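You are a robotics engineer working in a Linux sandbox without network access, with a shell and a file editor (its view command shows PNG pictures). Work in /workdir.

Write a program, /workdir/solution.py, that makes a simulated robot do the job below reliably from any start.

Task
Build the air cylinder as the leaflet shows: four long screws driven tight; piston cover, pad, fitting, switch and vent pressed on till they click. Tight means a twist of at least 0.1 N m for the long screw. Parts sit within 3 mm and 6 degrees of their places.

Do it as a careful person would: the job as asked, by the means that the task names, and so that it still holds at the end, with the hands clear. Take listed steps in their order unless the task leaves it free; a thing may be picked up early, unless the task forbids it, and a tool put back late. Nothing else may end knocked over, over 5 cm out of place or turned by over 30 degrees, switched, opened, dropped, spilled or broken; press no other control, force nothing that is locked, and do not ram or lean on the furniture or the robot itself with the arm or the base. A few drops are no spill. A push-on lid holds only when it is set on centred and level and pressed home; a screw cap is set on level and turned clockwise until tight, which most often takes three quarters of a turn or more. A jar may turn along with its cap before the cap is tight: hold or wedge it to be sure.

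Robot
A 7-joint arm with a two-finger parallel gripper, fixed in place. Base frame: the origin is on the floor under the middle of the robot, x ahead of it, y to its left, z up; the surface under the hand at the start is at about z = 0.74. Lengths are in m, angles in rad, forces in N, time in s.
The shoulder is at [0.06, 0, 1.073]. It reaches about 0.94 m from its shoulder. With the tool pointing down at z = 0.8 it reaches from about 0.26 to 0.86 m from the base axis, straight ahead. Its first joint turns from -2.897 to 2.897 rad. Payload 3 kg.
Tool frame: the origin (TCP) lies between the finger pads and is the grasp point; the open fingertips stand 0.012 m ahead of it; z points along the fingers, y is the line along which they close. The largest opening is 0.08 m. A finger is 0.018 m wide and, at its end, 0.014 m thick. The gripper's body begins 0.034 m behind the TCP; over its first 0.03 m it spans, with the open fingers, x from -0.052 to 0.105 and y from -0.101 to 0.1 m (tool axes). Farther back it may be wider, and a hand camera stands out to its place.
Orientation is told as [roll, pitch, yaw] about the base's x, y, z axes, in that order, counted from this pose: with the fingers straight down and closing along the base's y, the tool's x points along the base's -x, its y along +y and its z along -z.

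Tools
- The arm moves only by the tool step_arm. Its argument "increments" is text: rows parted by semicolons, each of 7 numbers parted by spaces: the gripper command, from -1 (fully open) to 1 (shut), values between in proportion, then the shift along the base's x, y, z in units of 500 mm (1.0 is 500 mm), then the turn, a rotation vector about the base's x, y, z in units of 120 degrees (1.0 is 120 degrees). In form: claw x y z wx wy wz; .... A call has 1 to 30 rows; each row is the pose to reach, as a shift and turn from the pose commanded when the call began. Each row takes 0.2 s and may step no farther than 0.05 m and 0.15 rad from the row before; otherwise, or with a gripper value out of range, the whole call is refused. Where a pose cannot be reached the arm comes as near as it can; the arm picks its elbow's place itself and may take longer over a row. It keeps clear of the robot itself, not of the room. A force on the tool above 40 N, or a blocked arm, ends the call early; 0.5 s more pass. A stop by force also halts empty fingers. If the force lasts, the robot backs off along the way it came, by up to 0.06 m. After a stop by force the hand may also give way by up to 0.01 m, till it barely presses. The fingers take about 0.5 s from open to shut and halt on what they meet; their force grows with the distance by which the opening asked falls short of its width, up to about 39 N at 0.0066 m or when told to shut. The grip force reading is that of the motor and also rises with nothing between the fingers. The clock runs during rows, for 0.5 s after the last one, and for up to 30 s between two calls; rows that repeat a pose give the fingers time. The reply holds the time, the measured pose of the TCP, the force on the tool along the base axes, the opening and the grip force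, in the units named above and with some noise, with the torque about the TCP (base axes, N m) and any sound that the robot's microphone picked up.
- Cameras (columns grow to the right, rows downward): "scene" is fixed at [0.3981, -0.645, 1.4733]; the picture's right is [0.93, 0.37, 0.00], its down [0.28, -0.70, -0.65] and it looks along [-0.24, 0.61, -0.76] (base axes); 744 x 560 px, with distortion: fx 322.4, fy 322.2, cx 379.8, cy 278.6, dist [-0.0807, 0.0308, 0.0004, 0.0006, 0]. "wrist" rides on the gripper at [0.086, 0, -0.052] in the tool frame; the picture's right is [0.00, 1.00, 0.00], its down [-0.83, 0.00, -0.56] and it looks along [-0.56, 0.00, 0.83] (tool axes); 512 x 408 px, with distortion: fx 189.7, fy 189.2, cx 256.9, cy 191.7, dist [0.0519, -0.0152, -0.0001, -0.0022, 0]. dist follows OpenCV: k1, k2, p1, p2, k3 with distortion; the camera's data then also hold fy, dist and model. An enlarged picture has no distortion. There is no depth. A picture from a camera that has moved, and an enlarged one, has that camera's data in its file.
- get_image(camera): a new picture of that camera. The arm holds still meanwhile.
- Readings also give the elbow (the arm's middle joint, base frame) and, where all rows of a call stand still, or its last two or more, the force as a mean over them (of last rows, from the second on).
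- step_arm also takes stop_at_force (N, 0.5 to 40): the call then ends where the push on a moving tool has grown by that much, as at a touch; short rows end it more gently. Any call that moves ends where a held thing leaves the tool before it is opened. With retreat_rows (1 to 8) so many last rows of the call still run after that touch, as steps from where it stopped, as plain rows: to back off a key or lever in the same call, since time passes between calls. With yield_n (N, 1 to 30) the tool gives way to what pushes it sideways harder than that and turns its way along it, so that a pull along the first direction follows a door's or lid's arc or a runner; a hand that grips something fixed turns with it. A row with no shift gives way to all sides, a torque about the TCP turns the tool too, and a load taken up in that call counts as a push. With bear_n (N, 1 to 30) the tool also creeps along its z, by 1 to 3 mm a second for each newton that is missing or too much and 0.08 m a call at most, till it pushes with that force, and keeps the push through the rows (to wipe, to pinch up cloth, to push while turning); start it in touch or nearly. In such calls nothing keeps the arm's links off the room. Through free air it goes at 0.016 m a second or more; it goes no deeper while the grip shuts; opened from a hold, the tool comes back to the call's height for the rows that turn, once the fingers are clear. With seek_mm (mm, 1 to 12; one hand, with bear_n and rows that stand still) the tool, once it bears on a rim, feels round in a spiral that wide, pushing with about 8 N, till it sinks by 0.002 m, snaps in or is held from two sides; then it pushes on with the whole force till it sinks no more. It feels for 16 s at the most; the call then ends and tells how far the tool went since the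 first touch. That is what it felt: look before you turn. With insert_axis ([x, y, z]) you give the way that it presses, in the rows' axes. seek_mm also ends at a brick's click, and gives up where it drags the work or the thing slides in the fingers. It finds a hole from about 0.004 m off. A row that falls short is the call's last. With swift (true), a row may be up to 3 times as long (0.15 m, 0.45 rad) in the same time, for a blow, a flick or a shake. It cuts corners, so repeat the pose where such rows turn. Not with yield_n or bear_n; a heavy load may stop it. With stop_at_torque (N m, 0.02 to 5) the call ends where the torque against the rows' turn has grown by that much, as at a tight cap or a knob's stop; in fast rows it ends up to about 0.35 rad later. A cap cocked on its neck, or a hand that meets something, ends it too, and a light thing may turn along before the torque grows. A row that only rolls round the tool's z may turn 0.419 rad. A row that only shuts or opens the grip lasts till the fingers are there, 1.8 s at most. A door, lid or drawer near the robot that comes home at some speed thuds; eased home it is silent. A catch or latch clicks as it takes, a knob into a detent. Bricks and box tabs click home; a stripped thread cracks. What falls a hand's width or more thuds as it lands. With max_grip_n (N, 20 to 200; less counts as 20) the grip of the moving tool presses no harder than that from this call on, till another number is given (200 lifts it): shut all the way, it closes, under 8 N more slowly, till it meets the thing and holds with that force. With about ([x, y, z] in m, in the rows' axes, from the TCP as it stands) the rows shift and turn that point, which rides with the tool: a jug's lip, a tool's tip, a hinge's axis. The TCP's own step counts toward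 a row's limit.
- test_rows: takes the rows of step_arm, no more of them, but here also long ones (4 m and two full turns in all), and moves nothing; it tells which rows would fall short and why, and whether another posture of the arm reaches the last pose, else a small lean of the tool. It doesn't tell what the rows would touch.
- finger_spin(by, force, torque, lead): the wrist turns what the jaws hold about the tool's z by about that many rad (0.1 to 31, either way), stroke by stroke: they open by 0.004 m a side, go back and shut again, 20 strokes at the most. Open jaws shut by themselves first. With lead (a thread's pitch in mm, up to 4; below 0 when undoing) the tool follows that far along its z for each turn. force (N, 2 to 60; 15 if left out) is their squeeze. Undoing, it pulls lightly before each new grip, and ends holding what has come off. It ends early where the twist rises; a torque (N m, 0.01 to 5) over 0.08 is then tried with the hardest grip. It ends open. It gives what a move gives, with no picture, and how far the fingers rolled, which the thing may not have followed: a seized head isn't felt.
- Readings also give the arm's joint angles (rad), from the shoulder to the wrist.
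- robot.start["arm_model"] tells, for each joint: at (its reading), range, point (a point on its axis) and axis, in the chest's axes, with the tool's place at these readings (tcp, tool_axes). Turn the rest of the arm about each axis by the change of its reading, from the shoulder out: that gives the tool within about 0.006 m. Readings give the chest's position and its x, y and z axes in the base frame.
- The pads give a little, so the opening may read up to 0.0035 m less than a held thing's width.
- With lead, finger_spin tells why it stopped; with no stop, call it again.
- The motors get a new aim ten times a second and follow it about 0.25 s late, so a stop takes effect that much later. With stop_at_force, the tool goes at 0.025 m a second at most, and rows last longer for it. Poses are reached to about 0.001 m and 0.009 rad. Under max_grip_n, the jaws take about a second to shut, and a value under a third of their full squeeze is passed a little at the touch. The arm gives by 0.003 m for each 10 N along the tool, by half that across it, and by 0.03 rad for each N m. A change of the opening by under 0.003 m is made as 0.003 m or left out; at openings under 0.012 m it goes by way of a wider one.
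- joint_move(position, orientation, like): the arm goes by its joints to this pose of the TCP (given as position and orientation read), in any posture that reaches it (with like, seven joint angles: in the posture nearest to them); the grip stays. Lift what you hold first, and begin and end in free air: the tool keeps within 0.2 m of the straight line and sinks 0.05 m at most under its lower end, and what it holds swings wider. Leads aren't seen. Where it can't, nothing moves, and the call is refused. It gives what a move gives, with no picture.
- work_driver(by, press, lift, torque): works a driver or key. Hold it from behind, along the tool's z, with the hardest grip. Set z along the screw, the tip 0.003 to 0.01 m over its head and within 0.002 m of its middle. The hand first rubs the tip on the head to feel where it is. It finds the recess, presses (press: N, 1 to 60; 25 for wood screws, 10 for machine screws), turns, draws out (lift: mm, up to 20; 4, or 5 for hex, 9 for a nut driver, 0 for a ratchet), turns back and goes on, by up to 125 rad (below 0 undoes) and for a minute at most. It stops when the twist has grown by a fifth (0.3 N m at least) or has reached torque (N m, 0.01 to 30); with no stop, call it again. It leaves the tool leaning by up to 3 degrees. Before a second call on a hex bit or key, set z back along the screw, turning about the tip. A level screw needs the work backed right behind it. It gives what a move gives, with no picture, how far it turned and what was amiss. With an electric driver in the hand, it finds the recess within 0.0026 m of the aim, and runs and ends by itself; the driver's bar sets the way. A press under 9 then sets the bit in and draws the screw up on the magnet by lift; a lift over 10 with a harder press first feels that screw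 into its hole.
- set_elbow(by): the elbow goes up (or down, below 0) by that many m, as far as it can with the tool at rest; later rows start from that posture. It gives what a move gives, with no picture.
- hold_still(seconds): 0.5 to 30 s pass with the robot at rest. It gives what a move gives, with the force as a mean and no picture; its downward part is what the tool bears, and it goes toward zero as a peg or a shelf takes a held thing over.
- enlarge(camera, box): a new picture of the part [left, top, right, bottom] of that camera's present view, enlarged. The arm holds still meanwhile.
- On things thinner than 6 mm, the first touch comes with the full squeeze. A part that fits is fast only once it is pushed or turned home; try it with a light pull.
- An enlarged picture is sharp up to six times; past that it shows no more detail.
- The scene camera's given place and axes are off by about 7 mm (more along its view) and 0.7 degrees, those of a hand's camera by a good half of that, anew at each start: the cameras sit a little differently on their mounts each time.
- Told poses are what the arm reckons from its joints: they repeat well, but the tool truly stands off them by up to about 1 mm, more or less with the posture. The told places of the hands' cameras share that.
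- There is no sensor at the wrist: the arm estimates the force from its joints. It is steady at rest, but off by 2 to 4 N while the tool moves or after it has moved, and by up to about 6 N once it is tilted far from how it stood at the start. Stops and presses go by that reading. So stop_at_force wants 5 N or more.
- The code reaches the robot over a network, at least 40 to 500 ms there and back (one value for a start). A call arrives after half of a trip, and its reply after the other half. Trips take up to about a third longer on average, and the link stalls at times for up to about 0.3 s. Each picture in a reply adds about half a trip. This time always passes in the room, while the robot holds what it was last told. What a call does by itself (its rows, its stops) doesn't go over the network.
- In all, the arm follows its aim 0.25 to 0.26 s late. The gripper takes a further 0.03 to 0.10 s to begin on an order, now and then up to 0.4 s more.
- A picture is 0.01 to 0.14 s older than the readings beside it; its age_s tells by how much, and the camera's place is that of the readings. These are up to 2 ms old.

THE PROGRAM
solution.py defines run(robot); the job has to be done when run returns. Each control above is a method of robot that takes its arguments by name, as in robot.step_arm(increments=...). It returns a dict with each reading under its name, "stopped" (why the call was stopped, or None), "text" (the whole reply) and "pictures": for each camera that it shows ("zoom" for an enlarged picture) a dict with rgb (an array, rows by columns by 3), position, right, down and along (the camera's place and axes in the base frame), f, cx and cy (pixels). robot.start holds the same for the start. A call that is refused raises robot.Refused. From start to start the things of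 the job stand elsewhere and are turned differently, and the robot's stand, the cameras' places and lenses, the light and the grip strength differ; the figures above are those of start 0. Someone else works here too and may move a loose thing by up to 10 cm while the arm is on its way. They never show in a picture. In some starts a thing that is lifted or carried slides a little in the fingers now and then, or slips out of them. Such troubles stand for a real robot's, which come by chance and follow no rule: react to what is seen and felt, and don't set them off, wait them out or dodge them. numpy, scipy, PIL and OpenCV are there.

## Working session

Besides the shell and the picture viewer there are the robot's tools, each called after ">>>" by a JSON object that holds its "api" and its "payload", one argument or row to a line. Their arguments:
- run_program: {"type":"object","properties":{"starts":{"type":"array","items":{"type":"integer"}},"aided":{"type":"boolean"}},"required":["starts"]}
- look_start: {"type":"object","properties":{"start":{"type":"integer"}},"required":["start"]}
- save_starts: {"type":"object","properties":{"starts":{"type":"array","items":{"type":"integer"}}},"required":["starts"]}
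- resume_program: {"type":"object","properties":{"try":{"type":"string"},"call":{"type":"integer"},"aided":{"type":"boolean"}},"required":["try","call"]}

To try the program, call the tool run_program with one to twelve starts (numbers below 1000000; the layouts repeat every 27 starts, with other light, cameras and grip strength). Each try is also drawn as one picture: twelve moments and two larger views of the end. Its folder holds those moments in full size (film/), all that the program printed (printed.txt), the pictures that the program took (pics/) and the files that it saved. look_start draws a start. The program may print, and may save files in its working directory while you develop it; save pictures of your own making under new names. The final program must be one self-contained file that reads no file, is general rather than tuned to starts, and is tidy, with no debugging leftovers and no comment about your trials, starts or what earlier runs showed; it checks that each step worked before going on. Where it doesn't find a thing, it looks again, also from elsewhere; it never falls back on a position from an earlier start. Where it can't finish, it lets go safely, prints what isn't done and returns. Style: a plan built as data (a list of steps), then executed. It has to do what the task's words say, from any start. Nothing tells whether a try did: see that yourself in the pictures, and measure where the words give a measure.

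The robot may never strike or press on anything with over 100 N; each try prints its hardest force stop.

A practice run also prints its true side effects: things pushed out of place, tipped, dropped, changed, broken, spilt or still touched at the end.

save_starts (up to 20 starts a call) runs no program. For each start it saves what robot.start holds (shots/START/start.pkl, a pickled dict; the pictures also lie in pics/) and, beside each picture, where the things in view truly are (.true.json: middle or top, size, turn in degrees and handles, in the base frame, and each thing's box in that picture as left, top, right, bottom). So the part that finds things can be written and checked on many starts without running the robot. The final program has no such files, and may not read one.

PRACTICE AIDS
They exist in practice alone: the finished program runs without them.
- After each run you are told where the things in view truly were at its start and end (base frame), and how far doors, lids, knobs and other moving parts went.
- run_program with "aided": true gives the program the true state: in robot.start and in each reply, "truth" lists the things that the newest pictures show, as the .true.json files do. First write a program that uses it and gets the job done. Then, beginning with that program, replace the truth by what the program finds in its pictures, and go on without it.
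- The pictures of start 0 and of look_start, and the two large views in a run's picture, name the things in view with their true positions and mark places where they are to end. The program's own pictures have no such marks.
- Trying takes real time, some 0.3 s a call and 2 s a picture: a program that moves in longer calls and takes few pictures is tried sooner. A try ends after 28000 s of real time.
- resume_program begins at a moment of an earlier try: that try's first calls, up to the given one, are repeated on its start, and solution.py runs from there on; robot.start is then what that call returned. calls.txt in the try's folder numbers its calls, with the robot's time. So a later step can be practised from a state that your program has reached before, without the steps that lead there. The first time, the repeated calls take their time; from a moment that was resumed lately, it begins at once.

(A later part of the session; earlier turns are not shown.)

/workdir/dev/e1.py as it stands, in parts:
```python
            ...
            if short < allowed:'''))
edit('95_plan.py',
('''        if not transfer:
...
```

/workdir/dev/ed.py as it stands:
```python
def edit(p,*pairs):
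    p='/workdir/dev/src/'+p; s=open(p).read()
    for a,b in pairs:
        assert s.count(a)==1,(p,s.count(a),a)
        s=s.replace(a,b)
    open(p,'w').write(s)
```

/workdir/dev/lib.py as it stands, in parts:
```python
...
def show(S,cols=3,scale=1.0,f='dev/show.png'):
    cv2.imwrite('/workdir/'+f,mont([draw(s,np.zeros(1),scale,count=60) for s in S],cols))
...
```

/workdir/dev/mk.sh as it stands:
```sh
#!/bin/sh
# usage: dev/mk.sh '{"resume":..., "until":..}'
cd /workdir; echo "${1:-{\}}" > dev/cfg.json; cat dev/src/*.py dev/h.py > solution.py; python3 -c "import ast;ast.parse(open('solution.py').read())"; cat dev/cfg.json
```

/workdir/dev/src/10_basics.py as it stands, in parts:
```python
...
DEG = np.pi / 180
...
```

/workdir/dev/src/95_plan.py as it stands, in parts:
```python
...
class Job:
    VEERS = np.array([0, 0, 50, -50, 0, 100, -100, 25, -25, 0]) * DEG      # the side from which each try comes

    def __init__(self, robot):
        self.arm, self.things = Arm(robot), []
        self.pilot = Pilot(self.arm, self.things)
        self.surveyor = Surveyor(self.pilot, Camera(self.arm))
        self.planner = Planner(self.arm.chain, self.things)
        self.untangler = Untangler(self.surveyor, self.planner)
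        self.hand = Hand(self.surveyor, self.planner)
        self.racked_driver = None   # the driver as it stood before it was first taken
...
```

View /workdir/dev/show.png

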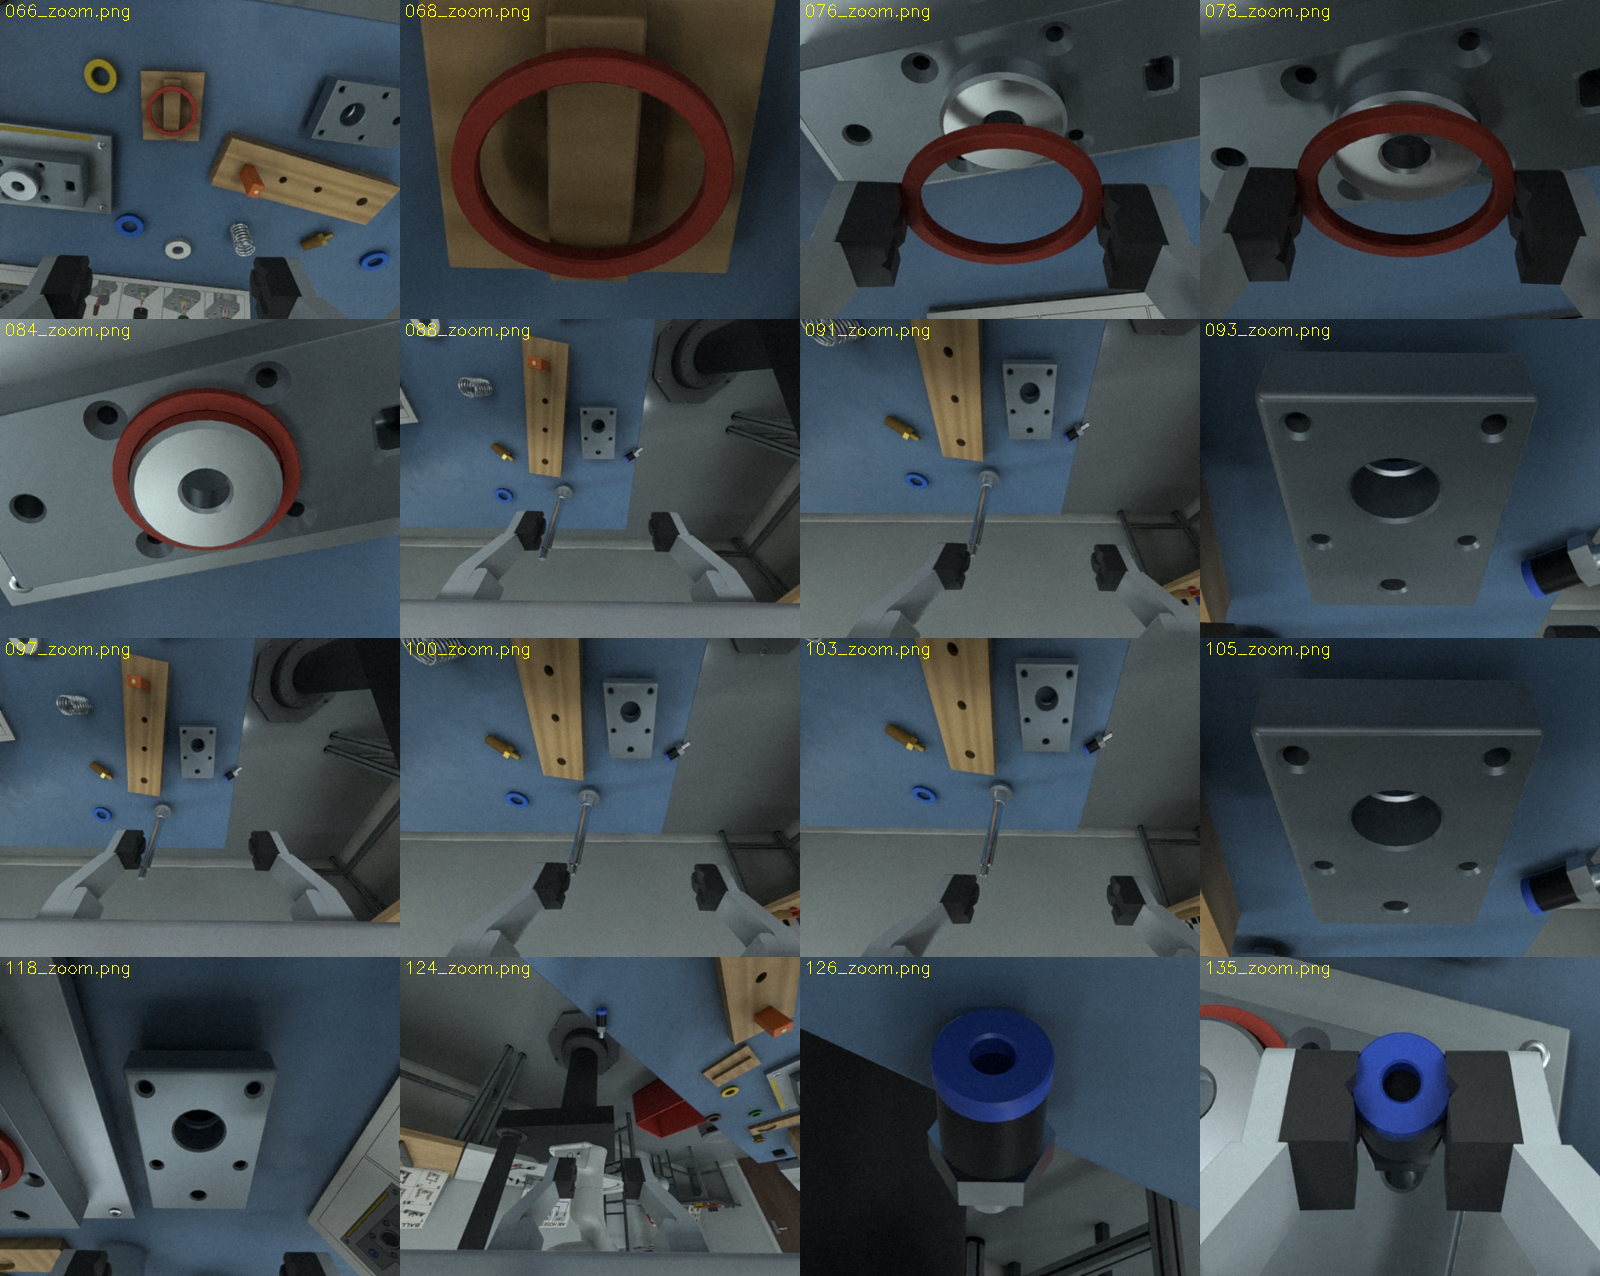

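```bash
cd /workdir; sed -n 1,50p runs/043_start259/calls.txt | cut -c1-40 | paste - - - ; python3 - <<'E'
import glob,cv2,numpy as np
fs=sorted(glob.glob('/workdir/runs/043_start259/pics/*.png'))
sel=fs[2:18]
ims=[]
for f in sel:
    im=cv2.resize(cv2.imread(f),(400,319)); cv2.putText(im,f.split('/')[-1],(4,16),0,0.55,(0,255,255),1); ims.append(im)
while len(ims)%4: ims.append(0*ims[0])
cv2.imwrite('/workdir/dev/show.png',np.vstack([np.hstack(ims[i:i+4]) for i in range(0,len(ims),4)]))
E
cat dev/p4.py; cat dev/c12.py
```

```text
1 2.9 s joint_move	2 3.0 s enlarge	3 6.5 s joint_move
4 6.6 s enlarge	5 9.2 s joint_move	6 9.3 s enlarge
7 11.5 s joint_move	8 11.6 s enlarge	9 14.8 s joint_move
10 14.9 s enlarge	11 16.3 s joint_move	12 16.4 s enlarge
13 17.5 s joint_move	14 17.6 s enlarge	15 19.3 s joint_move
16 19.4 s enlarge	17 21.6 s joint_move	18 21.7 s enlarge
19 22.8 s joint_move	20 22.9 s enlarge	21 56.1 s joint_move
22 56.2 s enlarge	23 59.8 s step_arm	24 59.9 s enlarge
25 61.7 s step_arm	26 63.5 s step_arm	27 65.0 s step_arm
28 67.4 s step_arm	29 69.6 s joint_move	30 71.2 s step_arm
31 73.2 s step_arm	32 74.8 s step_arm	33 76.2 s step_arm
34 76.2 s enlarge	35 97.8 s step_arm	36 99.6 s joint_move
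37 99.7 s enlarge	38 101.7 s step_arm	39 101.8 s enlarge
40 103.3 s step_arm	41 104.7 s step_arm	42 105.7 s step_arm
43 107.9 s step_arm	44 111.3 s joint_move	45 113.0 s step_arm
46 114.9 s step_arm	47 115.7 s step_arm	48 117.1 s step_arm
49 118.5 s step_arm	50 118.6 s enlarge	
"""offline plan simulation from really surveyed states, with noise: p4.py [-n noise_runs] [layouts]"""
import p1
from p1 import *
from st import state
import re
RUNS={}
for f in sorted(glob.glob('/workdir/runs/03[3-9]*/state01.pkl')+glob.glob('/workdir/runs/04*/state01.pkl')):
    r=f.split('/')[-2]; RUNS[int(r.split('start')[1])%27]=r
old=p1.setup
def setup2(s):
    lay,k=s%27,s//27
    job=state(RUNS[lay],1) if lay in RUNS else old(next(x for x in SV if x%27==lay))
    rng=np.random.default_rng(s)
    for t in job.things:
        if k and t.kind in LOOSE: t.pose=nudged(t.pose,np.r_[rng.normal(size=2)*1.5*MM,0,0,0,rng.normal()*2*DEG],t.centre)
    return job
p1.setup=setup2
if __name__=='__main__':
    cv2.setNumThreads(1); print(sorted(RUNS),flush=True)
    with Pool(2) as p:
        for o in p.imap(work,[int(a) for a in sys.argv[1:] if a!='-v']): print(o,flush=True)
from st import *
import time
tilt=lambda T:round(np.arctan2(T[2,0],-T[2,2])/DEG)
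def sim(job):
    out=[]
    class H:
        def take(h,x): h.x=x
        def lay_down(h,st):
            x=h.x; old=x.thing.centre; x.thing.pose=shifted(st.tool,-UP*st.fall)@x.grasp.hold
            out.append('[aside %s %.1f/%.1f by %d]'%(x.thing.kind.name,x.pick.cost,x.place.cost,length(x.thing.centre-old)/MM))
        def drag(h,x):
            old=copy(x.thing); x.thing.pose=x.pick.tool@x.path[-1]@inverse(x.pick.tool)@old.pose
            out.append('[DRAG %s %.1f op%d t%d by %s tw %d]'%(old.kind.name,x.pick.cost,x.pick.opening/MM,tilt(x.pick.tool),np.round(job.frame()[:3,:3].T@(x.thing.centre-old.centre)/MM)[:2],wrap(x.thing.yaw-old.yaw)/DEG))
    job.hand=H(); return out
if __name__=='__main__':
    job=state('038_start208',21); job.racked_driver=state('037_start208',21).surveyor.loose(DRIVER)[0]
    out=sim(job); t=time.time(); seat=job.rack_seat(12)
    x=job.clear_way(DRIVER,seat) or job.planner.best_transfer(job.parts(DRIVER,seat),seat,job.things,CLEARANCES)
    print(out, x and (x.grasp.grip.point,x.pick.cost,x.place.cost,tilt(x.pick.tool),tilt(x.place.tool),x.place.fall),time.time()-t)
    plot(job,job.surveyor.loose(DRIVER)[0].centre,0.45)
```

View /workdir/dev/show.png

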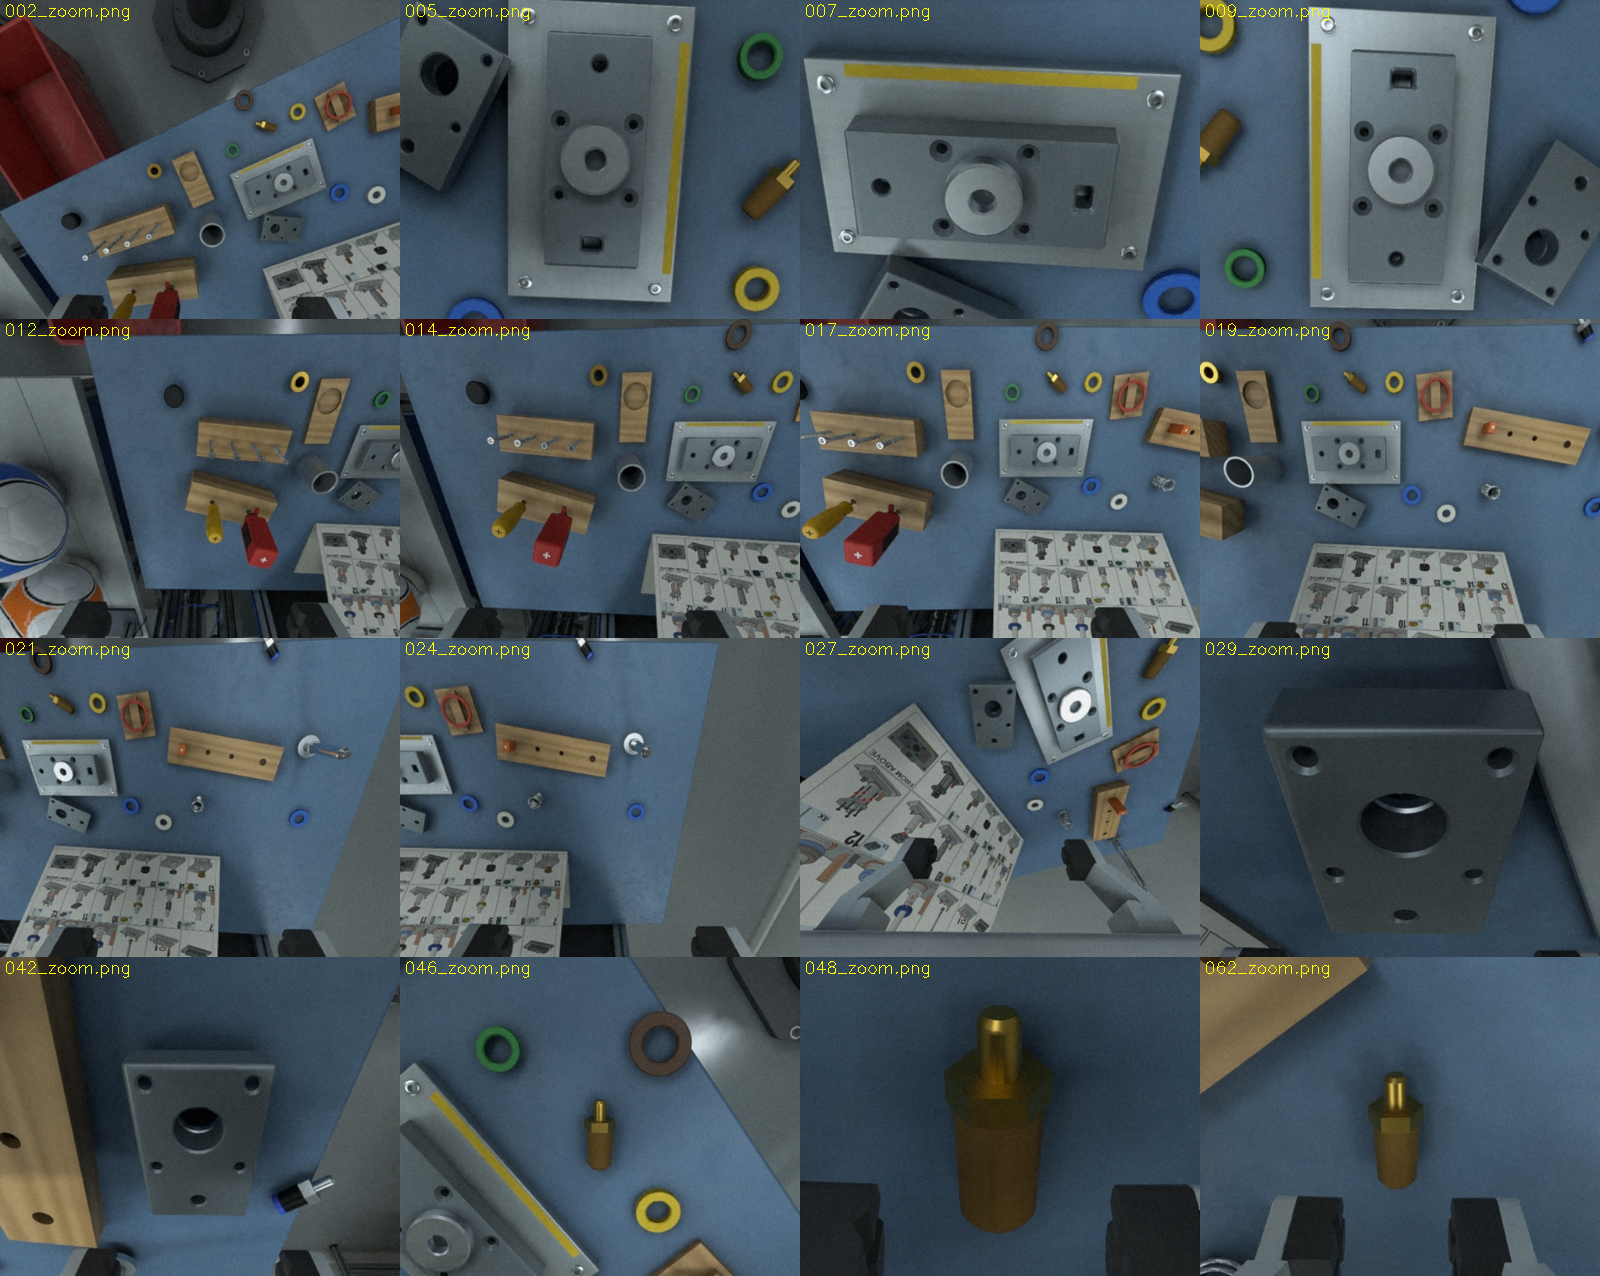

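```bash
cd /workdir; python3 - <<'E'
import sys
sys.path.insert(0,'dev')
from ed import edit
edit('95_plan.py',("""    VEERS = np.array([0, 0, 50, -50, 0, 100, -100, 25, -25, 0]) * DEG      # the side from which each try comes
""","""    VEERS = np.array([0, 0, 50, -50, 0, 100, -100, 25, -25, 0, 75, -75, 150, -150]) * DEG    # each try's side
"""))
E
dev/mk.sh '{}'
```

```text
{}
```

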